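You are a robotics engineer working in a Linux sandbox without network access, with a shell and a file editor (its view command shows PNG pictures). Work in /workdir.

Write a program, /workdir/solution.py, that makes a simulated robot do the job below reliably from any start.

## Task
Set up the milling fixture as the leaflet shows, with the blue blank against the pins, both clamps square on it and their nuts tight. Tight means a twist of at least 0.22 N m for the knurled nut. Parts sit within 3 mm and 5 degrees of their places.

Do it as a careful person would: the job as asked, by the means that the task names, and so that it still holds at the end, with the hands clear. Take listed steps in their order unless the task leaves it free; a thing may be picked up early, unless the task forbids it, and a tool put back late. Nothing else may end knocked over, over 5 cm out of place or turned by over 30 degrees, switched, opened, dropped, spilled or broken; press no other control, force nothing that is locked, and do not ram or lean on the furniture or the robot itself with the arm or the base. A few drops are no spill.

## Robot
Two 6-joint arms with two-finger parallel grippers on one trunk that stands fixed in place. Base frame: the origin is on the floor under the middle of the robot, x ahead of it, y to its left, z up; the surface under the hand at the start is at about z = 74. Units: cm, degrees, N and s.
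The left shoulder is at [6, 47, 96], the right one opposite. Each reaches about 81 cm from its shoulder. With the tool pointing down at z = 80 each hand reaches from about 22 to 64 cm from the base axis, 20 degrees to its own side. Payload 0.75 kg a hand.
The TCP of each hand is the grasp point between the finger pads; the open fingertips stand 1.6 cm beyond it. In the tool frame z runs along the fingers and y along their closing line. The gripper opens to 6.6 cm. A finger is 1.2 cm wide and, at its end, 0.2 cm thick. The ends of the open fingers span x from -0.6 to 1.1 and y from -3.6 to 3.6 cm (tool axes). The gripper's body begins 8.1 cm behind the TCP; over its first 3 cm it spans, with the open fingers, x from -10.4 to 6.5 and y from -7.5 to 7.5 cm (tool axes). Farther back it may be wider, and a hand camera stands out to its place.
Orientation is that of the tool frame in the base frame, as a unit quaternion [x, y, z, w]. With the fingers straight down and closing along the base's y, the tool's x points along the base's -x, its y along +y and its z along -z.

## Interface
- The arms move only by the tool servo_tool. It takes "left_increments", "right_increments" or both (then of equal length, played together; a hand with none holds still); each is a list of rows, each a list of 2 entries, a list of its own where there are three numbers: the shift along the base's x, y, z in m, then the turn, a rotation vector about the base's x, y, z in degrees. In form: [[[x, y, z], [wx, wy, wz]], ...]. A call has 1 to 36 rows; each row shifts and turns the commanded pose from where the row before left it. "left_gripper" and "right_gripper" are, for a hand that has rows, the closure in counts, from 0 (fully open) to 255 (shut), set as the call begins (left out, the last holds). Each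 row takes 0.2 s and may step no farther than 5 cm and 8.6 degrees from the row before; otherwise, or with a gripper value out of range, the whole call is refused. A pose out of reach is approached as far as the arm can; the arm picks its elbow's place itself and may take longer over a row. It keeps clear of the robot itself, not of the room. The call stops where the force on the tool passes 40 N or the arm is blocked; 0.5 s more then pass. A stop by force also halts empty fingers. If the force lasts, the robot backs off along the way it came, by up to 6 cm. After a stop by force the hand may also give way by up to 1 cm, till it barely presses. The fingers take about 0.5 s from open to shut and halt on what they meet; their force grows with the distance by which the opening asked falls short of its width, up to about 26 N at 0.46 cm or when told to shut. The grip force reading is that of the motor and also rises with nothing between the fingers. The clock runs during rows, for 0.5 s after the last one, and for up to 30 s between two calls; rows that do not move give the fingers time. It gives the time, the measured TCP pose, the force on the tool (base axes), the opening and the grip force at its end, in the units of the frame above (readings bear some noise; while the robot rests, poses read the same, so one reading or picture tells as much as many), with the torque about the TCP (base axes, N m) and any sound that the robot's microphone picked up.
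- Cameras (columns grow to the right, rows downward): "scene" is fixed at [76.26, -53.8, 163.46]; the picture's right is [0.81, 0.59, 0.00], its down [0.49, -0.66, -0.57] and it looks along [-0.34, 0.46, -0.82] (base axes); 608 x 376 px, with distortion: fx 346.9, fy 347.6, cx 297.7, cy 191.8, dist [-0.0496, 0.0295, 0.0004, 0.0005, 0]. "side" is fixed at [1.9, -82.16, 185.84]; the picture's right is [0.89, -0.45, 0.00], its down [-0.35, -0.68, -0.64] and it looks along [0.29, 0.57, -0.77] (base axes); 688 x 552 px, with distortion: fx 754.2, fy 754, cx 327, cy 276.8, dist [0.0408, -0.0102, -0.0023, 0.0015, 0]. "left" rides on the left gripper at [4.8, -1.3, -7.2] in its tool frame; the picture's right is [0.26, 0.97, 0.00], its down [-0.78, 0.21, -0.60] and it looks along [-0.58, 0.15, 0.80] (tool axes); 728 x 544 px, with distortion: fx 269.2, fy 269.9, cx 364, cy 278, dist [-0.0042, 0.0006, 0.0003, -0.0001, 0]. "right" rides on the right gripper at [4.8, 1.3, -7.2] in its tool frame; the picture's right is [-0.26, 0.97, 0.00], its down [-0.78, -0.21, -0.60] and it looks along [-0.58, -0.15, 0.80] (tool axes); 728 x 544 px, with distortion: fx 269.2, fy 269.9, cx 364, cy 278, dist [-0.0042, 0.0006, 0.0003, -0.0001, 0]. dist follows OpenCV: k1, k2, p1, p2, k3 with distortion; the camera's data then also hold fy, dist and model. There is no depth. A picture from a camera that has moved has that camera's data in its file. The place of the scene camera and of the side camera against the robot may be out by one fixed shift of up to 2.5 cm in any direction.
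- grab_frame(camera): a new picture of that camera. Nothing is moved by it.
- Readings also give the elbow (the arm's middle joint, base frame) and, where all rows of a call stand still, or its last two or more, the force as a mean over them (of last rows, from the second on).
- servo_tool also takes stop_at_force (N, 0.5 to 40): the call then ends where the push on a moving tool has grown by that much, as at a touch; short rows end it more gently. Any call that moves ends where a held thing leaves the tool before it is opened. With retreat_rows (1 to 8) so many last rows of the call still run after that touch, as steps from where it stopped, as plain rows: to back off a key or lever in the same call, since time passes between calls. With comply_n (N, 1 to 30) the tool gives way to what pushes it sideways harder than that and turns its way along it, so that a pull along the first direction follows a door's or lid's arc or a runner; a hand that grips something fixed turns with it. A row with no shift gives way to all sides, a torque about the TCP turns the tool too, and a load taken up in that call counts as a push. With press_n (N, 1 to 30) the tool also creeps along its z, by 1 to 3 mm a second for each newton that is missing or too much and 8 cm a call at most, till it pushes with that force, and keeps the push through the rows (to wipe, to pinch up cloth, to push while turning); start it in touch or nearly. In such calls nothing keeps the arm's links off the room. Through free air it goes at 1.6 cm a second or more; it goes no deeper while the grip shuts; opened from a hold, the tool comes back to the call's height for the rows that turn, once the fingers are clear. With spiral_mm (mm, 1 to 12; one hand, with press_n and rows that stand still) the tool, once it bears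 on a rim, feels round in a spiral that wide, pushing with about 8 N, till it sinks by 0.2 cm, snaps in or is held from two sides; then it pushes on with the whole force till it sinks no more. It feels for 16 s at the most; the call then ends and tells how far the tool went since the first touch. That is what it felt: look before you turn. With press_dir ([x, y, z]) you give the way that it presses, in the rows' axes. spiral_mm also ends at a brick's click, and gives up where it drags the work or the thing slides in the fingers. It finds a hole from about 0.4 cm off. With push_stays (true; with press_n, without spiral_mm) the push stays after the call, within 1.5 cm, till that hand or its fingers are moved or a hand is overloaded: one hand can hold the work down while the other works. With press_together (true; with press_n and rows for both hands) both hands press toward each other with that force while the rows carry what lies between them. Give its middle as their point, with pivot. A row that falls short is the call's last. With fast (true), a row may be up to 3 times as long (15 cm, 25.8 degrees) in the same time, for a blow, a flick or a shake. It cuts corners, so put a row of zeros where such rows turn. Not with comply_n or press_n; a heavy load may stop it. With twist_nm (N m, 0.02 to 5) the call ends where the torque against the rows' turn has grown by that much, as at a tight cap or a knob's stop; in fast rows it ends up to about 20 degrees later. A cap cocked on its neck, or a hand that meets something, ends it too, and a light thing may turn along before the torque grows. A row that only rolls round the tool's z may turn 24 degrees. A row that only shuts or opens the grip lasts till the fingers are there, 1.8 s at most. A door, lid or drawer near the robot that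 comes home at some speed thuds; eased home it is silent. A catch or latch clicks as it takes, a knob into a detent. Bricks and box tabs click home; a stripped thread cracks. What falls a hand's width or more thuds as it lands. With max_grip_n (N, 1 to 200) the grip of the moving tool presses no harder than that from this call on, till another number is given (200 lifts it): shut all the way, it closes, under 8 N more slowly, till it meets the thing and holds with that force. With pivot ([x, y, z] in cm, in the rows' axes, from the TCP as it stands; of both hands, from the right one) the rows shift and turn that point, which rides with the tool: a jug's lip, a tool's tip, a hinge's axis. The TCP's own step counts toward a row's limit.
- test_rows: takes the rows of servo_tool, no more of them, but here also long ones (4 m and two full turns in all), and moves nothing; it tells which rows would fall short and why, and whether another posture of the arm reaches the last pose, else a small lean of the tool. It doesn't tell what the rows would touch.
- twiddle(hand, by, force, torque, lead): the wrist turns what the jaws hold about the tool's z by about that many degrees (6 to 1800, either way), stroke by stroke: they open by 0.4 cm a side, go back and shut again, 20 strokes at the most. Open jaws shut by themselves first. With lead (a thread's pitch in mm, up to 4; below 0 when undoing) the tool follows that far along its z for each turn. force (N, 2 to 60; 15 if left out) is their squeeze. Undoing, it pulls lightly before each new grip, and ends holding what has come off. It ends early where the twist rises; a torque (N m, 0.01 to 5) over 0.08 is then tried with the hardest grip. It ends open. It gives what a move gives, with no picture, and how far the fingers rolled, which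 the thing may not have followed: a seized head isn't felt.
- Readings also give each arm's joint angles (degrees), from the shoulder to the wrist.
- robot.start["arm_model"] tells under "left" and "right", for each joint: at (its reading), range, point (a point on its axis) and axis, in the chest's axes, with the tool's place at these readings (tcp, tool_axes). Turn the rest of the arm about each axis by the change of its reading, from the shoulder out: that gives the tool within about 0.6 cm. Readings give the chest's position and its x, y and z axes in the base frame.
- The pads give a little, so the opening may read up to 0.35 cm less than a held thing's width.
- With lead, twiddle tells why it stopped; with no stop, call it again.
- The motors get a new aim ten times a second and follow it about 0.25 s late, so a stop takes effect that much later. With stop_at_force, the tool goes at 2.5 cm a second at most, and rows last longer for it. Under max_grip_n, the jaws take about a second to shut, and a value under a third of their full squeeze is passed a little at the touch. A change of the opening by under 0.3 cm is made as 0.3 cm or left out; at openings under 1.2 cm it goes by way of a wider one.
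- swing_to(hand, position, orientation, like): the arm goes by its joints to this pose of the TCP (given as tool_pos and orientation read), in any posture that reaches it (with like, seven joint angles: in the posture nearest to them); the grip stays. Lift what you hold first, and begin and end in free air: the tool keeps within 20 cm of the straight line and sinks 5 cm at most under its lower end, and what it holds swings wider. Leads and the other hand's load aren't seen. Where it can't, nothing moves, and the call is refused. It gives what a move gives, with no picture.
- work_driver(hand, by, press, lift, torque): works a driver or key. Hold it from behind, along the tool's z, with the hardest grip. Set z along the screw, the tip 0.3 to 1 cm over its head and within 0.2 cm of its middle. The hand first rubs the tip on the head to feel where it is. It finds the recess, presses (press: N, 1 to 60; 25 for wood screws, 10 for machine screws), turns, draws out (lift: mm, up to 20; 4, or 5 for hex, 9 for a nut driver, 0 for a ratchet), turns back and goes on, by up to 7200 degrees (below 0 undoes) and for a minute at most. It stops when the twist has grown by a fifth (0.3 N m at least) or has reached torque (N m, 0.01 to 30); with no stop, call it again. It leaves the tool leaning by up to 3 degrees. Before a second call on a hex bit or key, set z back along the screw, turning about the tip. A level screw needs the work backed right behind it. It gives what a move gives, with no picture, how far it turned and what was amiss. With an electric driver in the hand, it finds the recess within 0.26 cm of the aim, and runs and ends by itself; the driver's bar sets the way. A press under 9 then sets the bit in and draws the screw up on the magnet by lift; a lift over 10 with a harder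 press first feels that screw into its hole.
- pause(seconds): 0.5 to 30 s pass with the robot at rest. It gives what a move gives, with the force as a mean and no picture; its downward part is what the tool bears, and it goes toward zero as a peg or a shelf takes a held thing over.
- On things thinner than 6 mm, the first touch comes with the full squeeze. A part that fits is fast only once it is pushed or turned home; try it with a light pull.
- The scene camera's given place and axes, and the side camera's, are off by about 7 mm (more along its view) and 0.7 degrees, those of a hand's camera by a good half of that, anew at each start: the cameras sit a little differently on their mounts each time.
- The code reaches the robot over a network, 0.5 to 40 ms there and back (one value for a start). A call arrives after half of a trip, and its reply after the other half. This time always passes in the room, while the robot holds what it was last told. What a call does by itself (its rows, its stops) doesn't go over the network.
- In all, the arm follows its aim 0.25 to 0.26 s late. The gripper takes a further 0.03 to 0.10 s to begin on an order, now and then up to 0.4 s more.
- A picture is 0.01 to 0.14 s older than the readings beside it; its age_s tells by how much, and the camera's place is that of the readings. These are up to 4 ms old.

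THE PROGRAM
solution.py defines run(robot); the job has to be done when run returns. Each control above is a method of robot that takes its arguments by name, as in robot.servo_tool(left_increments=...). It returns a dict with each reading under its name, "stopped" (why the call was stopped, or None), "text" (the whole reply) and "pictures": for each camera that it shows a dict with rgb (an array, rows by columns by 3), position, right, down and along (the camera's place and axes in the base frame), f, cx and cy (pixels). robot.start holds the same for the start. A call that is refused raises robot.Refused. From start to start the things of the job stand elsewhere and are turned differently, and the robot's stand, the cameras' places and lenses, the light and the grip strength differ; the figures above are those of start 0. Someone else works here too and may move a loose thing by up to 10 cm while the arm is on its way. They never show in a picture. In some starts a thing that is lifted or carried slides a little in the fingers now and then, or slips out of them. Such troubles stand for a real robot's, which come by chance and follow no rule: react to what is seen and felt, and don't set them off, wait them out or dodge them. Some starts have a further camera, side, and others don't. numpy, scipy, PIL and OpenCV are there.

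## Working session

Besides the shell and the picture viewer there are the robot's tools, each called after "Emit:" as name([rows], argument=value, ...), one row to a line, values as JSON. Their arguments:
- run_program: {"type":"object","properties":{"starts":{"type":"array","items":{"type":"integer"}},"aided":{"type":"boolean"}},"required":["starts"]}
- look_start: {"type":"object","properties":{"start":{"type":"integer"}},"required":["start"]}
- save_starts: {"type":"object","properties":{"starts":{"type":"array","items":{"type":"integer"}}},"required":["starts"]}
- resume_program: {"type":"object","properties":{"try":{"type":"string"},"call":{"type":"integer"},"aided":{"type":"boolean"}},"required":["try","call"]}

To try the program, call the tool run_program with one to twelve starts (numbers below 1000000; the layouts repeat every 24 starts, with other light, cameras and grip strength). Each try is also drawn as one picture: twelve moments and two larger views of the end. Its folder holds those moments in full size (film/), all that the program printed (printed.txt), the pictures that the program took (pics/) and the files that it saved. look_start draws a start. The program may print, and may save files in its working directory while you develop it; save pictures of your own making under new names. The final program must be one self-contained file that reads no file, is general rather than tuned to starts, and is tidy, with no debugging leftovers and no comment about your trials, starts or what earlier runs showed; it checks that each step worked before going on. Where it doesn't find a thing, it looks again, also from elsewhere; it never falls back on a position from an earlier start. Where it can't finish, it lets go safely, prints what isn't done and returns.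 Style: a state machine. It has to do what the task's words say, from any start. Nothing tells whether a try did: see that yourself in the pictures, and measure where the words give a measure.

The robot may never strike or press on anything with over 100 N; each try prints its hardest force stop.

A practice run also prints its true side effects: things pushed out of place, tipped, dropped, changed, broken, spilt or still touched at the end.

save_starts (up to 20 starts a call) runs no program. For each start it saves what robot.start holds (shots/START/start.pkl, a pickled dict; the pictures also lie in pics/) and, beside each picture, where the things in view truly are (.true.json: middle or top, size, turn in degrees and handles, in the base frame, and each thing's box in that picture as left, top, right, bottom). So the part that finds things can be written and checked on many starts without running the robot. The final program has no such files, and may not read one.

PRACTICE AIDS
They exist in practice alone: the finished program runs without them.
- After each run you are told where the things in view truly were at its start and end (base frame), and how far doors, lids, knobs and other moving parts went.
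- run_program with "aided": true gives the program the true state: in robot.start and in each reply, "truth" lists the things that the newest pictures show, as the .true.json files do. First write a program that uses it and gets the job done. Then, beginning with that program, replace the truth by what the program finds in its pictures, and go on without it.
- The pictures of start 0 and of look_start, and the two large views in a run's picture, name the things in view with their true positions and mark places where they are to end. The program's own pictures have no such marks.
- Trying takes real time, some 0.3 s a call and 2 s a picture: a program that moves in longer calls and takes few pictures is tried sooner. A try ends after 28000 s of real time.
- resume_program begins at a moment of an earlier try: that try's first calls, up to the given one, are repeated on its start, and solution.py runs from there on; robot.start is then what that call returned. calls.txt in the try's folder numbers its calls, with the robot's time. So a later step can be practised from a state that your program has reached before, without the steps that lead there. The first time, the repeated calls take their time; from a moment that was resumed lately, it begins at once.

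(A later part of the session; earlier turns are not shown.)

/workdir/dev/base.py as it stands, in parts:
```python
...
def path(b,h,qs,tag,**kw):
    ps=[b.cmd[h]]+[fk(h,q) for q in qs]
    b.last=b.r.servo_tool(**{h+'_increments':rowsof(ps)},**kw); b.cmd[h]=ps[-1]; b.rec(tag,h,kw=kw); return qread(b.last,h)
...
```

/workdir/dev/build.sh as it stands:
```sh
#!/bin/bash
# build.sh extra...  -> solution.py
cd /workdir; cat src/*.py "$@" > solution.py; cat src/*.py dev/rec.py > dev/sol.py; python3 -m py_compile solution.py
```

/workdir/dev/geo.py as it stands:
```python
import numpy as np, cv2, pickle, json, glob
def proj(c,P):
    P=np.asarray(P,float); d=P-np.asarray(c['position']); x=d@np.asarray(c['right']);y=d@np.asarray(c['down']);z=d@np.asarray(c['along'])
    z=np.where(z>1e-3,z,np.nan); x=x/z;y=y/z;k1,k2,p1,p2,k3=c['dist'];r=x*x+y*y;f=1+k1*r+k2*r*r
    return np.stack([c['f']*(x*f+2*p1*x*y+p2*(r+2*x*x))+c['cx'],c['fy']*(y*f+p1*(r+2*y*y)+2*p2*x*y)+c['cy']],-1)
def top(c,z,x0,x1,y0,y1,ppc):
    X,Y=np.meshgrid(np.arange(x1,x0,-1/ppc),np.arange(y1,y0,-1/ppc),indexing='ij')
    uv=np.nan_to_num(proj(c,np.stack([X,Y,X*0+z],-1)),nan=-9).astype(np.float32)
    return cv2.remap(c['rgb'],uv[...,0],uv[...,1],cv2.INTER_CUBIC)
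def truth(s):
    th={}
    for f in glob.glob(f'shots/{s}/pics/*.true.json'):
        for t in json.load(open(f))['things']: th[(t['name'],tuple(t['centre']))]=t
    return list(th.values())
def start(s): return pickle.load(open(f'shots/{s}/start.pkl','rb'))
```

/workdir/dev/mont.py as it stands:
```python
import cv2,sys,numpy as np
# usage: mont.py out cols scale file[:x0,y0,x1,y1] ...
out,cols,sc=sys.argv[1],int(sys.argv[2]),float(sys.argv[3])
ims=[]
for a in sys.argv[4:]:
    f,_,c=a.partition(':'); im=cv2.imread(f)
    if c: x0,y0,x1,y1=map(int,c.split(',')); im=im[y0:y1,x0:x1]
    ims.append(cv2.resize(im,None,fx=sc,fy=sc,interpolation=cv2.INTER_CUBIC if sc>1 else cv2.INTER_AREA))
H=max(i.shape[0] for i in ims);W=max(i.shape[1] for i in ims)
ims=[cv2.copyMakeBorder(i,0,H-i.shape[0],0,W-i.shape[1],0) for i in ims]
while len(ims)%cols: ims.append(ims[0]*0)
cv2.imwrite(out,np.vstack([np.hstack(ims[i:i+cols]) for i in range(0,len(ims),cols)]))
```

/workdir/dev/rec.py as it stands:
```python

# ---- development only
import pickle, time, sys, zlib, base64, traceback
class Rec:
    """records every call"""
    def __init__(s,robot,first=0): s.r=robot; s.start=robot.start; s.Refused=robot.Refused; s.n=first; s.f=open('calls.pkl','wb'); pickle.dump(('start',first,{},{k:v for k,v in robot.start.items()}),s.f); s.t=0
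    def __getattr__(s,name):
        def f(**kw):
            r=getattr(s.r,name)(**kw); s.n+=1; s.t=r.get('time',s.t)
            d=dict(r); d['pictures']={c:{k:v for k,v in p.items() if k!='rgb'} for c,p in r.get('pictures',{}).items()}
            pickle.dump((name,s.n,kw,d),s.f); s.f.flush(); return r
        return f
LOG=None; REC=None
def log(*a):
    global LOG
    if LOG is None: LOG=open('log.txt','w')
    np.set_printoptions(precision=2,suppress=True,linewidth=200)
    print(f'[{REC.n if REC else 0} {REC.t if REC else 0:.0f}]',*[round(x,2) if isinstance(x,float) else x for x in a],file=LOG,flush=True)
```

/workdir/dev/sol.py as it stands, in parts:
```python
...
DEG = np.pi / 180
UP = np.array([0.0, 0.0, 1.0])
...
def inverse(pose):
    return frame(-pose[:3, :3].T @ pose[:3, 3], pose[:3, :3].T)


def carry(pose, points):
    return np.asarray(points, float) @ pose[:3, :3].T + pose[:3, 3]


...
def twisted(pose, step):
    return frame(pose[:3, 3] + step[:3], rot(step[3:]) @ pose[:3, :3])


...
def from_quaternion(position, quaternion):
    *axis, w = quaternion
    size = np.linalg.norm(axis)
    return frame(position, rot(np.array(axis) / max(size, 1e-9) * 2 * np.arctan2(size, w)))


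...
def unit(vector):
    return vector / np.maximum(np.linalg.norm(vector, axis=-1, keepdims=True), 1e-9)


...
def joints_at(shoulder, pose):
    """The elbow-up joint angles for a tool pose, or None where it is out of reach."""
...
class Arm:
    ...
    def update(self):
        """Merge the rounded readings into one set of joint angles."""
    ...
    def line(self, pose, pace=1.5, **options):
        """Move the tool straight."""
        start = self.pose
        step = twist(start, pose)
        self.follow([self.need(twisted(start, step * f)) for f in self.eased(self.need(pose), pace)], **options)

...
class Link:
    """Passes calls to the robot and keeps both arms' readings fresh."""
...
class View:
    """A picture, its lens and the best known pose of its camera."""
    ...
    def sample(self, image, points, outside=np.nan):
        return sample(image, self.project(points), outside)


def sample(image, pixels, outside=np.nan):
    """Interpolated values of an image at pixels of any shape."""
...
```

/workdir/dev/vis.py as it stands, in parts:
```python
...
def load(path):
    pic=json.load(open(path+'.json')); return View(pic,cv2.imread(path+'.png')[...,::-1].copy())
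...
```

```bash
cd /workdir
grep -v settle runs/010_start7/log.txt | cut -c1-230 | sed -n '6,8p;9,14p;20,28p'; grep settle runs/010_start7/log.txt | cut -d' ' -f4-;  grep settle runs/010_start4/log.txt | cut -d' ' -f4- | head -5; r=runs/010_start7; python3 dev/mont.py dev/m.png 4 2 $r/{button0,button1,pin0,pin1,post0,post1}.png:270,60,490,280 runs/010_start4/lying{0,1}.png:270,60,490,280
```

```text
[16 22] left (array([48.93,  8.01, 86.65]), np.float64(29.99999999999999)) True 0.48 [48.8  -0.82 76.27] -0.75 [-0.   -0.36  0.41 -2.48  0.87 -0.1 ] [ 0.02  0.13 -0.02 -0.03 -0.01 -0.01] miss [-0.24  0.2   0.02] 0.07
[18 24] left (array([51.81,  6.53, 87.41]), np.float64(25.000000000000004)) True 0.5 [48.78 -0.81 76.32] -0.76 [ 0.   -0.43  0.45 -2.49  0.87 -0.08] [ 0.03  0.13 -0.03 -0.05  0.   -0.01] miss [-0.1   0.01  0.04] 0.09
[20 28] left (array([47.08,  2.62, 87.37]), np.float64(10.000000000000012)) True 0.49 [48.78 -0.81 76.3 ] -0.78 [-0.   -0.43  0.46 -2.49  0.87 -0.06] [ 0.03  0.14 -0.02 -0.04  0.   -0.01] miss [ 0.03  0.03 -0.3 ] 0.07
[20 28] [[ 0.    0.11  0.35  0.  ]
 [-1.44  0.23  0.67 -0.8 ]
 [-0.26 -0.35  0.26 -1.2 ]
 [-0.56 -0.14  0.23 -2.  ]
 [-0.04  0.01  0.11 -3.  ]
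 [ 0.    0.16  0.36  0.  ]]
[33 47] right (array([42.18, -3.42, 86.21]), np.float64(25.000000000000004)) True 0.54 [50.01  0.32 76.35] 0.7 [ 1.46  0.1  -0.09 -2.48 -1.63  1.23] [-0.61  0.18  0.57 -0.36 -0.2  -0.  ] miss [-0.1   0.09 -0.08] 0.15
[35 50] right (array([44.36, -1.22, 87.81]), np.float64(10.000000000000012)) True 0.54 [50.01  0.32 76.35] 0.7 [ 1.46  0.1  -0.07 -2.49 -1.65  1.22] [-0.62  0.19  0.56 -0.36 -0.21 -0.  ] miss [-0.06 -0.09 -0.08] 0.16
[37 53] right (array([47.75, -4.11, 88.16]), np.float64(4.999999999999992)) True 0.56 [50.    0.31 76.36] 0.68 [ 1.46  0.08 -0.06 -2.48 -1.63  1.24] [-0.62  0.19  0.56 -0.35 -0.21 -0.  ] miss [-0.07  0.1  -0.  ] 0.13
[37 53] [[ 0.    0.    0.32  0.  ]
 [-1.08 -0.06  0.91 -0.8 ]
 [-0.72 -0.04  0.66 -1.2 ]
 [-0.76 -0.11  0.22 -2.  ]
 [-0.66  0.03  0.09 -3.  ]
 [-0.   -0.02  0.48  0.  ]]
[ 0.9  0.7 -3.8] [0.1 1.  0.3] [ 0.7 -1.1  1.4] [ 0.  -0.9 -0.2] [-0.7  0.9 -1.6] [-1.5  1.2 -0.9]
[-1.8  0.7 -3.4] [-0.9 -2.4  1.5] [ 0.4 -1.5  0.4] [-0.5  1.6 -3.5] [-0.7  2.3 -2. ] [ 0.3 -1.5  4.5]
[ 0.3  1.5 -1.9] [-0.8 -2.9  1. ] [-1.4 -0.2 -2.3] [-0.8  1.3 -3.3] [ 0.1  0.1 -0.2] [ 0.3 -0.6  3.9]
[-0.3  0.9 -0.1] [ 1.  -0.5  2.8] [-1.5 -0.4 -1.1] [-1.1  1.1 -1.7] [ 0.   0.2 -0.5] [-1.2  0.9 -0. ]
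[-0.6 -1.   0.4] [0.9 0.4 0.5] [ 1.7  0.6 -1.3] [-2.  -0.4 -2.6] [-0.5 -1.5 -0.1] [-0.7 -0.9  1.8]
[-1.8  0.5 -1.8] [-0.   0.3 -0.3] [-0.1  0.7 -3. ] [-0.4 -0.1 -2.8] [-0.3 -0.4 -2. ] [-0.2 -0.   1.9]
[ 1.8  2.  -1.9] [-0.4 -0.2  3.1] [ 0.3 -0.5 -1.4] [-0.4  0.5 -0.7] [-0.9 -0.6 -0.1] [-0.2  0.4 -0.1]
[-0.6  0.8 -4.1] [-0.  -1.2  0.2] [-1.8 -0.9 -2.4] [-0.1  0.8 -2.5] [-0.2  1.5 -0.5] [ 1.2 -0.5  2.1]
[ 2.5  1.3 -4.2] [ 0.5 -1.3  2.7] [-0.3 -0.5  0.2] [ 0.6 -0.3 -1.1] [-0.7 -1.5  0.5] [ 1.6 -1.6  4.4]
[ 0.3 -3.6 -1.1] [ 0.2 -0.7  1.1] [ 0.4  0.2 -1.5] [ 1.5  0.7 -1.3] [ 0.3  0.4 -0.3] [-0.9 -1.4  0.2]
[-0.7  0.2 -4.1] [0.2 2.  0.9] [ 0.8  1.9 -2.9] [-1.2  0.1 -2.8] [ 0.3 -0.5 -0.9] [1.3 0.9 2. ]
[-1.7 -1.1 -2.7] [-0.1 -0.6  0.8] [ 0.   0.7 -1.3] [ 0.1 -0.2 -0.1] [ 0.8 -1.4  1. ] [ 0.7 -0.6  1.7]
[ 1.1 -0.4 -2.4] [ 0.4 -0.3  1. ] [-0.2  0.2 -1.4] [ 0.3  1.6 -1.1] [ 0.1  0.6 -0.6] [-0.6 -1.   2.8]
[-1.  -0.5 -2.1] [-0.3  0.2  0.7] [-1.1  1.2 -2.3] [0.9 0.1 0.6] [1.1 0.1 0.8] [0.5 0.7 1.7]
[-0.8 -0.1 -1.3] [0.2 0.4 1.8] [ 0.1  0.7 -1.2] [ 0.3 -1.  -0.3] [-0.2  1.  -1.2] [-0.7  0.   1.8]
```

View /workdir/dev/m.png

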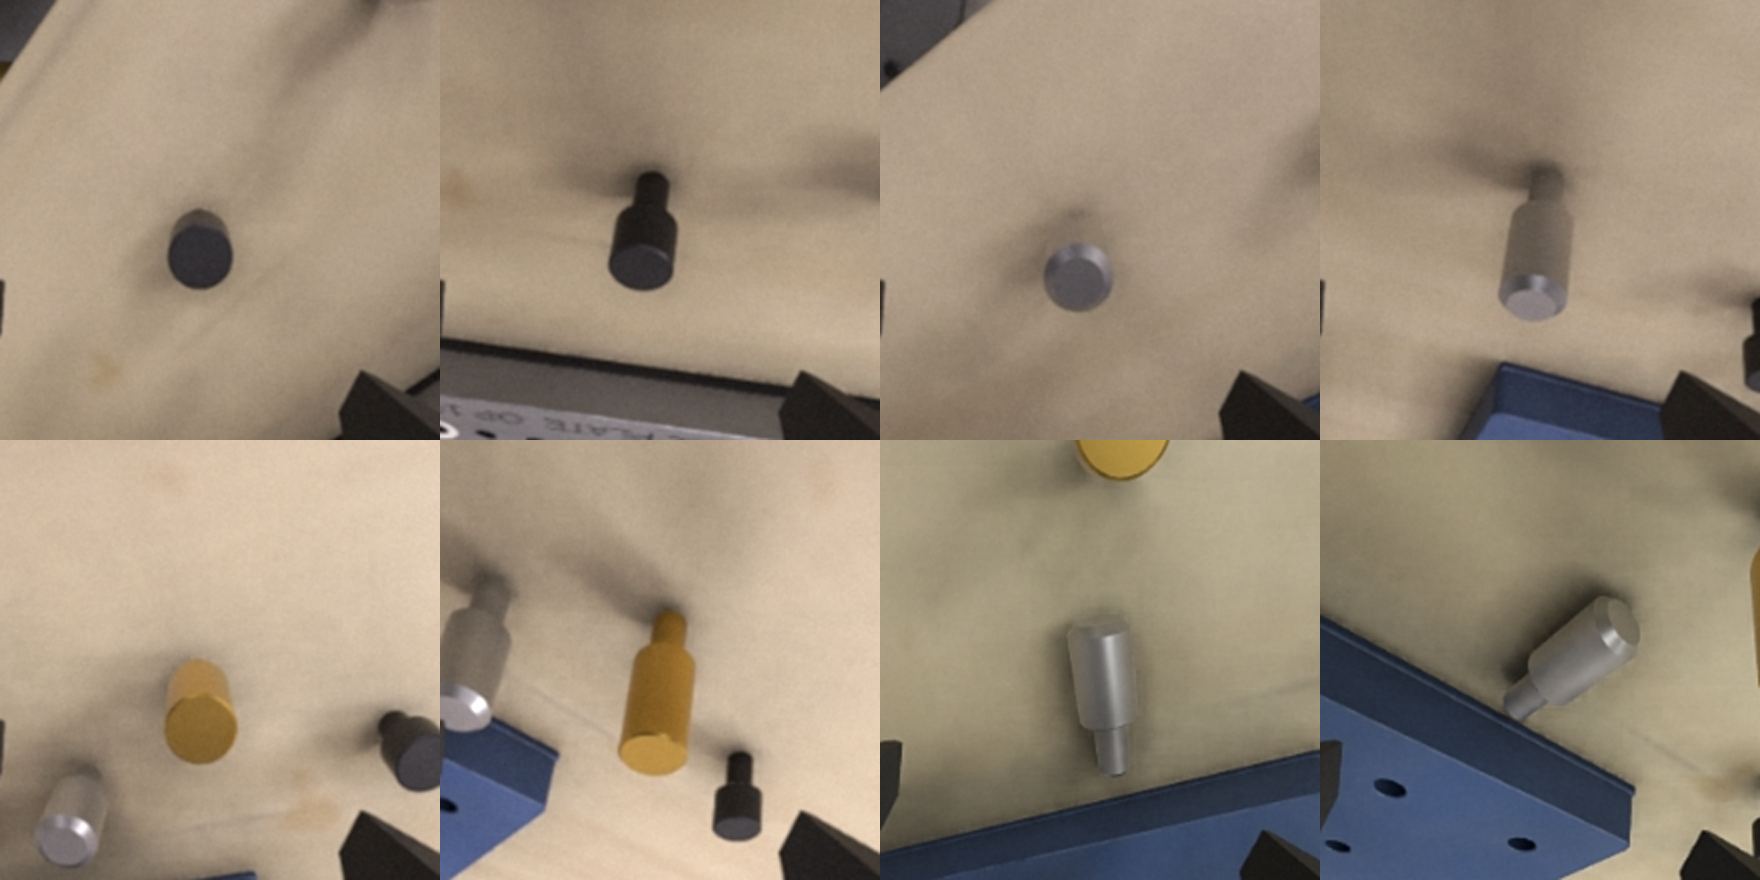

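```bash
cd /workdir; cat > dev/ld.py <<'E'
import sys,pickle,glob,json; sys.path.insert(0,'/workdir/dev')
import sol as S
from sol import *
np.set_printoptions(precision=2,suppress=True,linewidth=200)
def calls(run):
    f=open(f'/workdir/runs/{run}/calls.pkl','rb'); out=[]
    try:
        while True: out.append(pickle.load(f))
    except EOFError: return out
def getview(path):
    v=View.__new__(View); v.__dict__.update(pickle.load(open(path+'.pkl','rb'))); return v
E
python3 - <<'E'
import sys; sys.path.insert(0,'/workdir/dev')
from ld import *
C=calls('010_start7')
class R: start=C[0][3]; Refused=KeyError
l=Link(R()); a=l.arms['left']; rows=[]
for name,n,kw,r in C[1:]:
    if name=='swing_to' and kw['hand']=='left': a.aim=from_quaternion(kw['position'],kw['orientation'])
    for s,w in kw.get('left_increments',[]): a.aim=twisted(a.aim,np.r_[np.array(s)*100,np.array(w)*DEG])
    if 'time' in r: l.reading=r; a.update(); rows.append((n,len(kw.get('left_increments',[])),joints_at(a.shoulder,a.aim)/DEG,a.q/DEG))
for p,c in list(zip(rows,rows[1:]))[-42:-18]:
    print(c[1],'dcmd',c[2]-p[2] if c[1]<4 else '', 'dq',c[3]-p[3] if c[1]<4 else '','lag',c[2]-c[3])
E
r=runs/010_start7; python3 dev/mont.py dev/m.png 4 1.7 $r/{clamp0,clamp1,clamp20,clamp21,washer0,washer1,nut0,nut1}.png:220,60,480,280
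```

```text
2 dcmd [-1.47 -4.66 -1.66 -0.05  4.69 -0.89] dq [-1.41 -3.21 -0.82  0.32  4.49 -1.17] lag [-0.33 -1.97 -0.65 -0.11 -0.37  0.09]
4 dcmd  dq  lag [-0.29 -0.57  0.32 -0.37 -0.55  0.29]
1 dcmd [ 0.    0.2  -0.   -0.27  0.28 -0.66] dq [-0.02  0.2   0.23 -0.85  0.12  0.14] lag [-0.27 -0.56  0.09  0.21 -0.39 -0.5 ]
1 dcmd [ 0.64  0.   -0.65  0.17  0.1  -0.35] dq [ 0.02  0.    0.03  0.68  0.22 -1.02] lag [ 0.35 -0.56 -0.58 -0.3  -0.51  0.17]
1 dcmd [-0.   -0.   -0.23 -0.17 -0.3   0.89] dq [-0.    0.01 -0.12  0.1  -0.29  0.31] lag [ 0.35 -0.57 -0.7  -0.57 -0.51  0.75]
1 dcmd [-0.    0.45  1.05 -0.21 -0.68  0.36] dq [ 0.04  0.2   0.58 -0.51 -0.72  0.69] lag [ 0.31 -0.32 -0.23 -0.27 -0.47  0.43]
2 dcmd [ 0.5  -6.26  1.45  0.4   3.65 -0.95] dq [ 0.35 -4.52  0.68  0.09  3.97 -0.29] lag [ 0.46 -2.05  0.54  0.04 -0.79 -0.23]
6 dcmd  dq  lag [ 0.28 -0.72  0.55  0.1  -0.97 -0.07]
1 dcmd [-0.68 -0.    0.18  0.28 -0.19  0.63] dq [-0.06  0.14  0.31  0.79 -0.81  0.07] lag [-0.34 -0.85  0.42 -0.41 -0.35  0.49]
1 dcmd [-0.07 -1.24 -0.79 -0.47  0.34  0.07] dq [-0.19 -0.03  0.05 -0.79  0.61  0.43] lag [-0.23 -2.07 -0.42 -0.08 -0.62  0.13]
1 dcmd [ 0.66 -0.13 -0.18  0.17  0.   -0.61] dq [-0.05 -0.01 -0.38  0.51  0.07 -0.98] lag [ 0.49 -2.19 -0.22 -0.42 -0.69  0.5 ]
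1 dcmd [ 0.17  1.74  1.   -0.17 -0.88  0.54] dq [ 0.04  0.04  0.83 -0.11 -1.38  0.26] lag [ 0.62 -0.49 -0.04 -0.48 -0.19  0.78]
4 dcmd  dq  lag [-0.25 -0.53 -1.25 -0.29  0.14  0.31]
4 dcmd  dq  lag [ 0.39 -0.6  -0.24 -0.26 -0.07  0.06]
1 dcmd [-0.    0.15 -0.84 -0.21  0.4   0.65] dq [ 0.09  0.43 -0.52 -0.39  0.74  0.5 ] lag [ 0.3  -0.88 -0.55 -0.08 -0.41  0.22]
1 dcmd [-0.64 -1.35  0.65  0.16 -0.2  -0.52] dq [-0.12  0.04 -0.08  0.29 -0.02 -0.48] lag [-0.22 -2.27  0.17 -0.2  -0.59  0.17]
1 dcmd [-0.   -0.31  0.15  0.   -0.13  0.52] dq [-0.03 -0.09  0.12  0.1  -0.26  0.02] lag [-0.19 -2.49  0.21 -0.3  -0.47  0.68]
1 dcmd [ 0.58  1.87  0.28 -0.16 -0.53  0.24] dq [ 0.03  0.03  0.14  0.01 -0.15  0.47] lag [ 0.37 -0.66  0.35 -0.47 -0.85  0.45]
2 dcmd [ 0.3  -3.72 -3.3  -0.01  5.12 -0.81] dq [ 0.72 -2.04 -2.56 -1.1   4.92  0.42] lag [-0.04 -2.33 -0.39  0.62 -0.65 -0.78]
4 dcmd  dq  lag [-0.37 -0.5   0.27  0.01 -0.99  0.02]
1 dcmd [ 0.63  0.28  0.11  0.   -0.41  0.61] dq [ 0.01  0.35  0.42  0.08 -1.17  0.54] lag [ 0.25 -0.57 -0.04 -0.07 -0.23  0.08]
1 dcmd [ 0.   -1.47 -0.77 -0.14  0.51 -0.52] dq [-0.   -0.03 -0.33  0.12  0.99 -0.26] lag [ 0.25 -2.01 -0.48 -0.33 -0.72 -0.18]
1 dcmd [ 0.03 -0.04 -0.   -0.21 -0.2  -0.14] dq [-0.01 -0.   -0.08 -0.5   0.   -0.02] lag [ 0.29 -2.05 -0.4  -0.03 -0.92 -0.31]
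1 dcmd [ 0.04  1.61  0.88  0.33 -0.89 -0.13] dq [ 0.03  0.02  1.31  0.41 -2.1  -0.49] lag [ 0.3  -0.45 -0.82 -0.11  0.29  0.06][ WARN:0@0.008] global loadsave.cpp:275 findDecoder imread_('runs/010_start7/clamp0.png'): can't open/read file: check file path/integrity
Traceback (most recent call last):
  File "/workdir/dev/mont.py", line 7, in <module>
    if c: x0,y0,x1,y1=map(int,c.split(',')); im=im[y0:y1,x0:x1]
                                                ~~^^^^^^^^^^^^^
TypeError: 'NoneType' object is not subscriptable
```

View /workdir/dev/m.png

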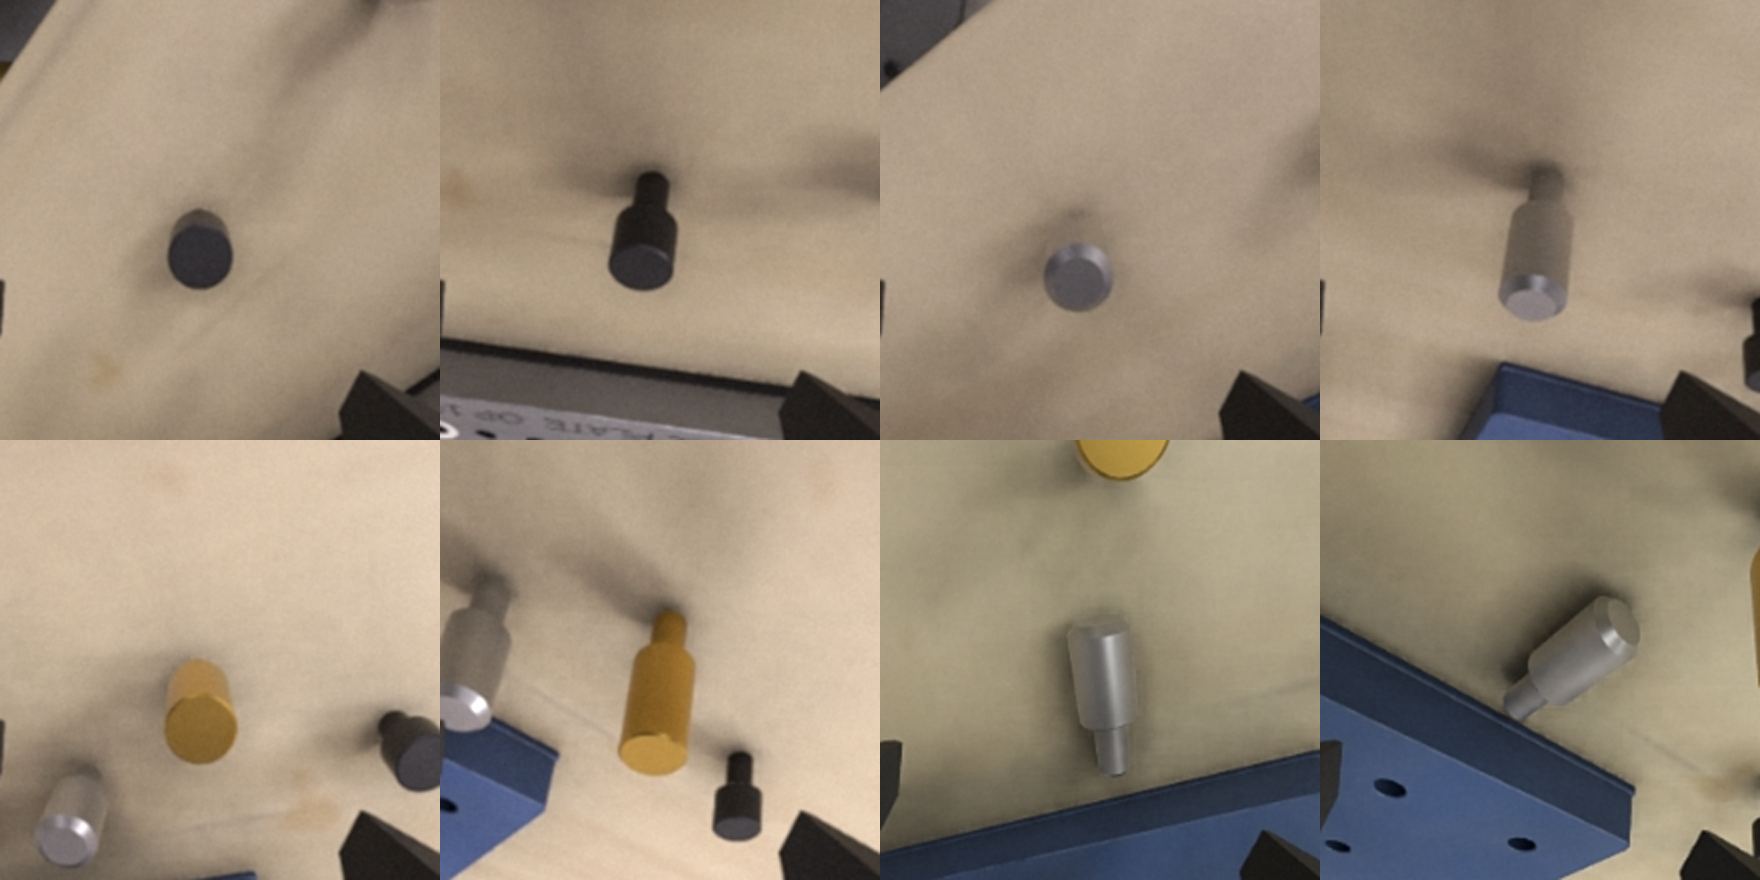

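```bash
cd /workdir; cat >> dev/ld.py <<'E'
def joint_log(run,side,first=None):
    C=calls(run)
    class R: start=C[0][3] if first is None else first; Refused=KeyError
    l=Link(R()); a=l.arms[side]; rows=[]
    for name,n,kw,r in C[1:]:
        if name=='swing_to' and kw['hand']==side: a.aim=from_quaternion(kw['position'],kw['orientation'])
        for s,w in kw.get(side+'_increments',[]): a.aim=twisted(a.aim,np.r_[np.array(s)*100,np.array(w)*DEG])
        if 'time' in r:
            l.reading=r; a.update()
            if side+'_increments' in kw: rows.append((n,len(kw[side+'_increments']),joints_at(a.shoulder,a.aim)/DEG,a.q/DEG,a.force))
    return rows
E
python3 - <<'E'
import sys; sys.path.insert(0,'/workdir/dev')
from ld import *
for run in ('010_start7','010_start4'):
    rows=joint_log(run,'left')[-61:]
    e=np.array([r[2]-r[3] for r in rows])[1:]; dq=np.diff([r[3] for r in rows],axis=0); n=np.array([r[1] for r in rows])[1:]; q=np.array([r[3] for r in rows])[1:]
    for j in range(6):
        m=abs(dq[:,j])>.1; o=[k for k in ((0,3,5) if j in(0,3,5) else (1,2,4)) if k!=j]
        A=np.c_[e[:,o],np.sign(dq[:,j]),np.ones(60)][m]; x=np.linalg.lstsq(A,e[m,j],rcond=None)[0]
        A0=A[:,-2:]; x0=np.linalg.lstsq(A0,e[m,j],rcond=None)[0]
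        print(j,m.sum(),o,x,'res %.2f'%(A@x-e[m,j]).std(),'plain',x0,'%.2f'%(A0@x0-e[m,j]).std())
E
r=runs/010_start7; r4=runs/010_start4; python3 dev/mont.py dev/m.png 4 1.6 $r/{clamp1,clamp20,clamp21,washer0,washer1,nut0,nut1}.png:220,60,480,280 $r4/clamp2.png:220,60,480,280
```

```text
0 24 [3, 5] [0.18 0.41 0.29 0.  ] res 0.09 plain [0.28 0.  ] 0.13
1 34 [2, 4] [-0.24 -0.01  0.81 -1.49] res 0.17 plain [ 0.78 -1.51] 0.22
2 48 [1, 4] [-0.11 -1.    0.4  -0.83] res 0.23 plain [ 0.38 -0.14] 0.45
3 49 [0, 5] [ 0.01 -0.57 -0.07 -0.11] res 0.15 plain [-0.13 -0.19] 0.24
4 53 [1, 2] [-0.   -0.5  -0.06 -0.54] res 0.25 plain [ 0.07 -0.51] 0.36
5 52 [0, 3] [ 0.23 -0.87  0.05 -0.04] res 0.17 plain [0.05 0.1 ] 0.30
0 20 [3, 5] [-0.17  0.02  0.26  0.06] res 0.08 plain [0.23 0.05] 0.09
1 38 [2, 4] [-0.01  0.09  0.86 -1.31] res 0.11 plain [ 0.85 -1.32] 0.12
2 46 [1, 4] [-0.06 -0.57  0.35 -0.85] res 0.11 plain [ 0.31 -0.62] 0.18
3 48 [0, 5] [-0.15 -0.57 -0.07  0.03] res 0.16 plain [-0.05  0.12] 0.27
4 54 [1, 2] [-0.02 -0.16  0.03 -0.33] res 0.25 plain [ 0.07 -0.21] 0.26
5 46 [0, 3] [-0.03 -1.05  0.15  0.01] res 0.19 plain [ 0.12 -0.1 ] 0.31
```

View /workdir/dev/m.png

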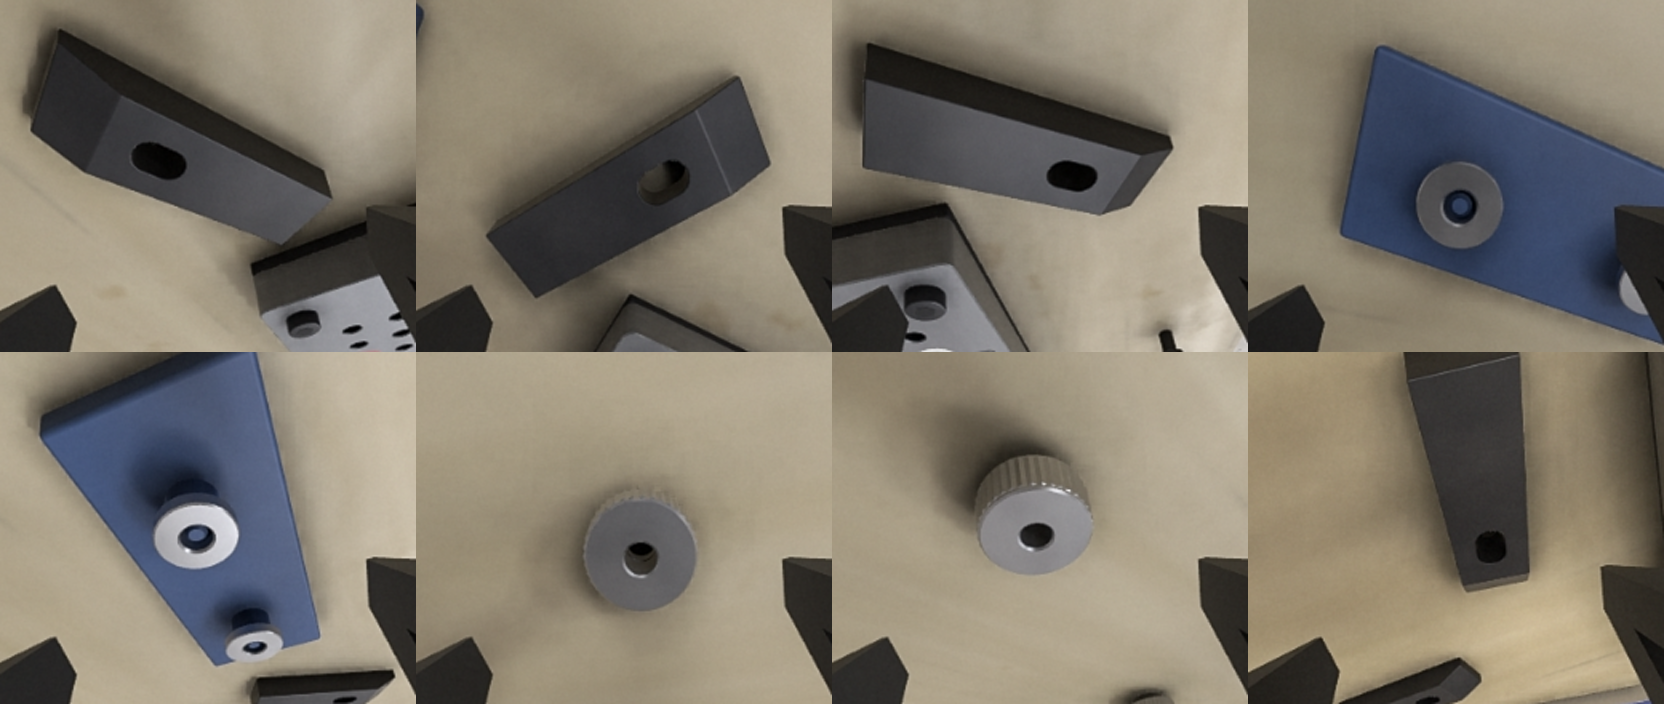

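```bash
cd /workdir; cat > dev/t8.py <<'E'
import sys; sys.path.insert(0,'/workdir/dev')
from ld import *
r='runs/010_start4'
out=[]
for i in range(10):
    v=getview(f'{r}/grip{i}'); T=pickle.load(open(f'{r}/grip{i}_T.pkl','rb'))
    e=carry(inverse(T),v.eye); print(i,e,end=' ')
    if i in (1,4,7,8):
        pass
    d=unit(np.array([e[0],e[1],0])); u=np.cross([0,0,1],d)
    if abs(d[0])>.93: u=np.array([0,1.,0])
    elif abs(d[1])>.93: u=np.array([1.,0,0])
    else: continue
    a,z=np.meshgrid(np.arange(-13,13,1/24),np.arange(-22,3,1/24)); P=a[...,None]*u+z[...,None]*UP
    im=v.sample(v.rgb,carry(T,P),0); im=(255*(im/255)**.55).astype(np.uint8)
    for k in range(-12,13,2): cv2.line(im,(int((k+13)*24),0),(int((k+13)*24),600),(0,160,0) if k else (255,0,0),1)
    for k in range(-22,3,2): cv2.line(im,(0,int((k+22)*24)),(700,int((k+22)*24)),(0,160,0) if k else (255,0,0),1)
    cv2.putText(im,f'{i} u={u[:2]} e={e.round()}',(5,20),0,.6,(255,0,0),2); out.append(im)
cv2.imwrite('dev/m.png',np.hstack(out[:3])[...,::-1])
E
python3 dev/t8.py
```

```text
0 [-4.81 23.46 -5.66] 1 [-16.08  18.07  -6.06] 2 [-22.87   7.08  -5.22] 3 [-23.51  -4.9   -5.7 ] 4 [-17.81 -16.19  -5.7 ] 5 [ -7.46 -22.59  -5.34] 6 [  5.02 -23.57  -5.83] 7 [ 16.1  -17.78  -5.59] 8 [22.86 -7.33 -5.49] 9 [23.28  4.75 -5.81] 
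```

View /workdir/dev/m.png

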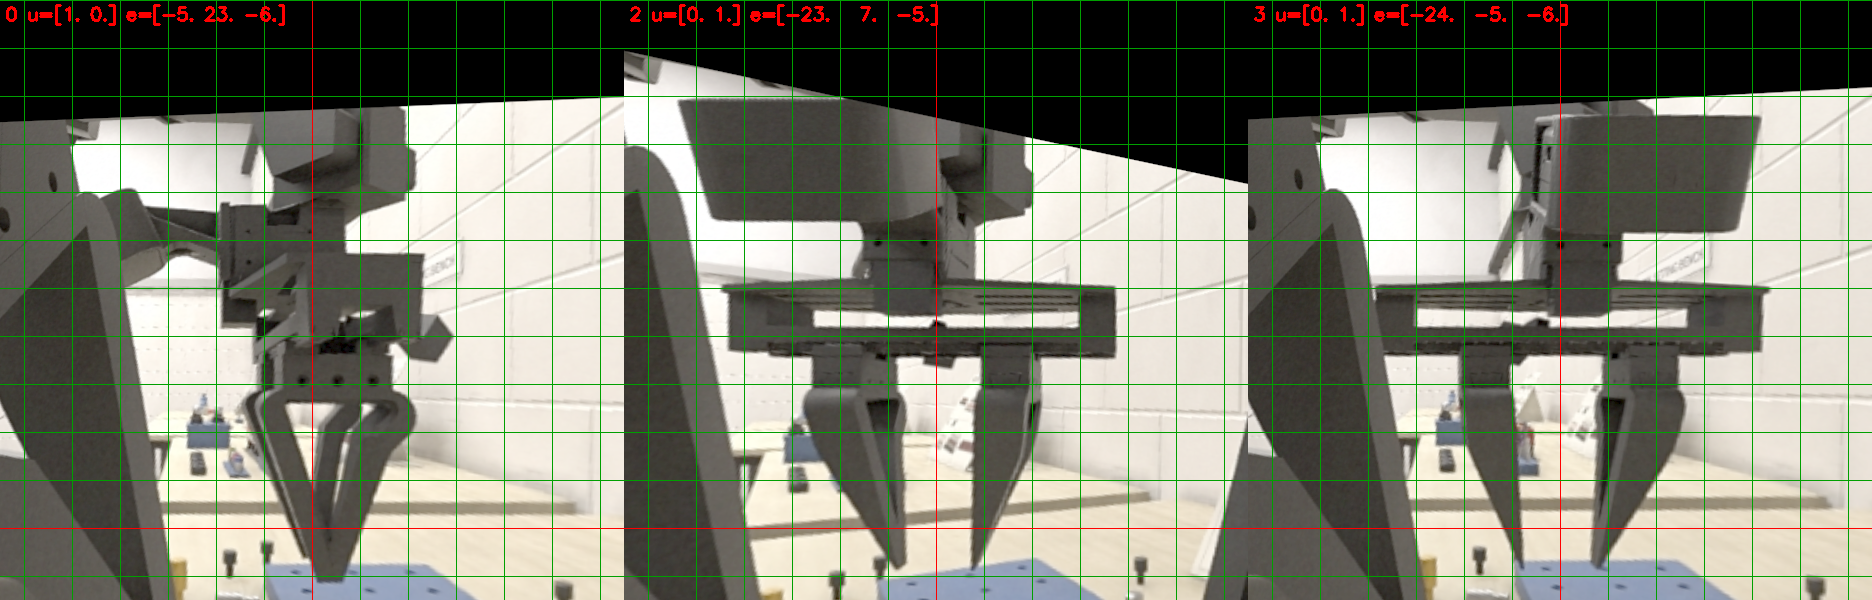

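```bash
cd /workdir; ls; cat src/00_head.py; cat dev/build.sh
```

```text
__pycache__
dev
pics
runs
shots
solution.py
src
start0
"""Sets up the milling fixture: rest buttons, locating pins, heel posts, blank, clamps, washers, nuts.

Lengths are in cm and angles in radians; poses are 4 x 4 matrices in the base frame.
"""
import itertools
from dataclasses import dataclass, field

import cv2
import numpy as np
from scipy.optimize import least_squares

cv2.setNumThreads(1)
DEG = np.pi / 180
UP = np.array([0.0, 0.0, 1.0])


class Trouble(Exception):
    """A step did not work as expected."""


# ---------------------------------------------------------------- geometry

def rot(vector):
    return cv2.Rodrigues(np.asarray(vector, float))[0]


def rotvec(matrix):
    return cv2.Rodrigues(np.ascontiguousarray(matrix[:3, :3]))[0].ravel()


def rot_y(angle):
    c, s = np.cos(angle), np.sin(angle)
    return np.array([[c, 0, s], [0, 1, 0], [-s, 0, c]])


def rot_z(angle):
    c, s = np.cos(angle), np.sin(angle)
    return np.array([[c, -s, 0], [s, c, 0], [0, 0, 1]])


def frame(position=(0, 0, 0), rotation=np.eye(3)):
    pose = np.eye(4)
    pose[:3, :3], pose[:3, 3] = rotation, position
    return pose


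def inverse(pose):
    return frame(-pose[:3, :3].T @ pose[:3, 3], pose[:3, :3].T)


def carry(pose, points):
    return np.asarray(points, float) @ pose[:3, :3].T + pose[:3, 3]


def shifted(pose, shift):
    return frame(pose[:3, 3] + shift, pose[:3, :3])


def twist(start, end):
    """The shift and the turn that lead from one pose to another."""
    return np.r_[end[:3, 3] - start[:3, 3], rotvec(end[:3, :3] @ start[:3, :3].T)]


def twisted(pose, step):
    return frame(pose[:3, 3] + step[:3], rot(step[3:]) @ pose[:3, :3])


def tool_frame(position, heading, lean):
    """Fingers down, closing level and across the heading, tips leaning out along the heading."""
    return frame(position, rot_z(heading) @ rot_y(np.pi - lean))


def from_axes(position, axes):
    u, _, v = np.linalg.svd(np.array(axes, float).T)
    return frame(position, u @ v)


def from_quaternion(position, quaternion):
    *axis, w = quaternion
    size = np.linalg.norm(axis)
    return frame(position, rot(np.array(axis) / max(size, 1e-9) * 2 * np.arctan2(size, w)))


def to_quaternion(pose):
    vector = rotvec(pose)
    angle = np.linalg.norm(vector)
    return [*(vector / max(angle, 1e-9) * np.sin(angle / 2)), np.cos(angle / 2)]


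def wrap(angle, period=2 * np.pi):
    return (angle + period / 2) % period - period / 2


def unit(vector):
    return vector / np.maximum(np.linalg.norm(vector, axis=-1, keepdims=True), 1e-9)

#!/bin/bash
# build.sh extra...  -> solution.py
cd /workdir; cat src/*.py "$@" > solution.py; cat src/*.py dev/rec.py > dev/sol.py; python3 -m py_compile solution.py
```

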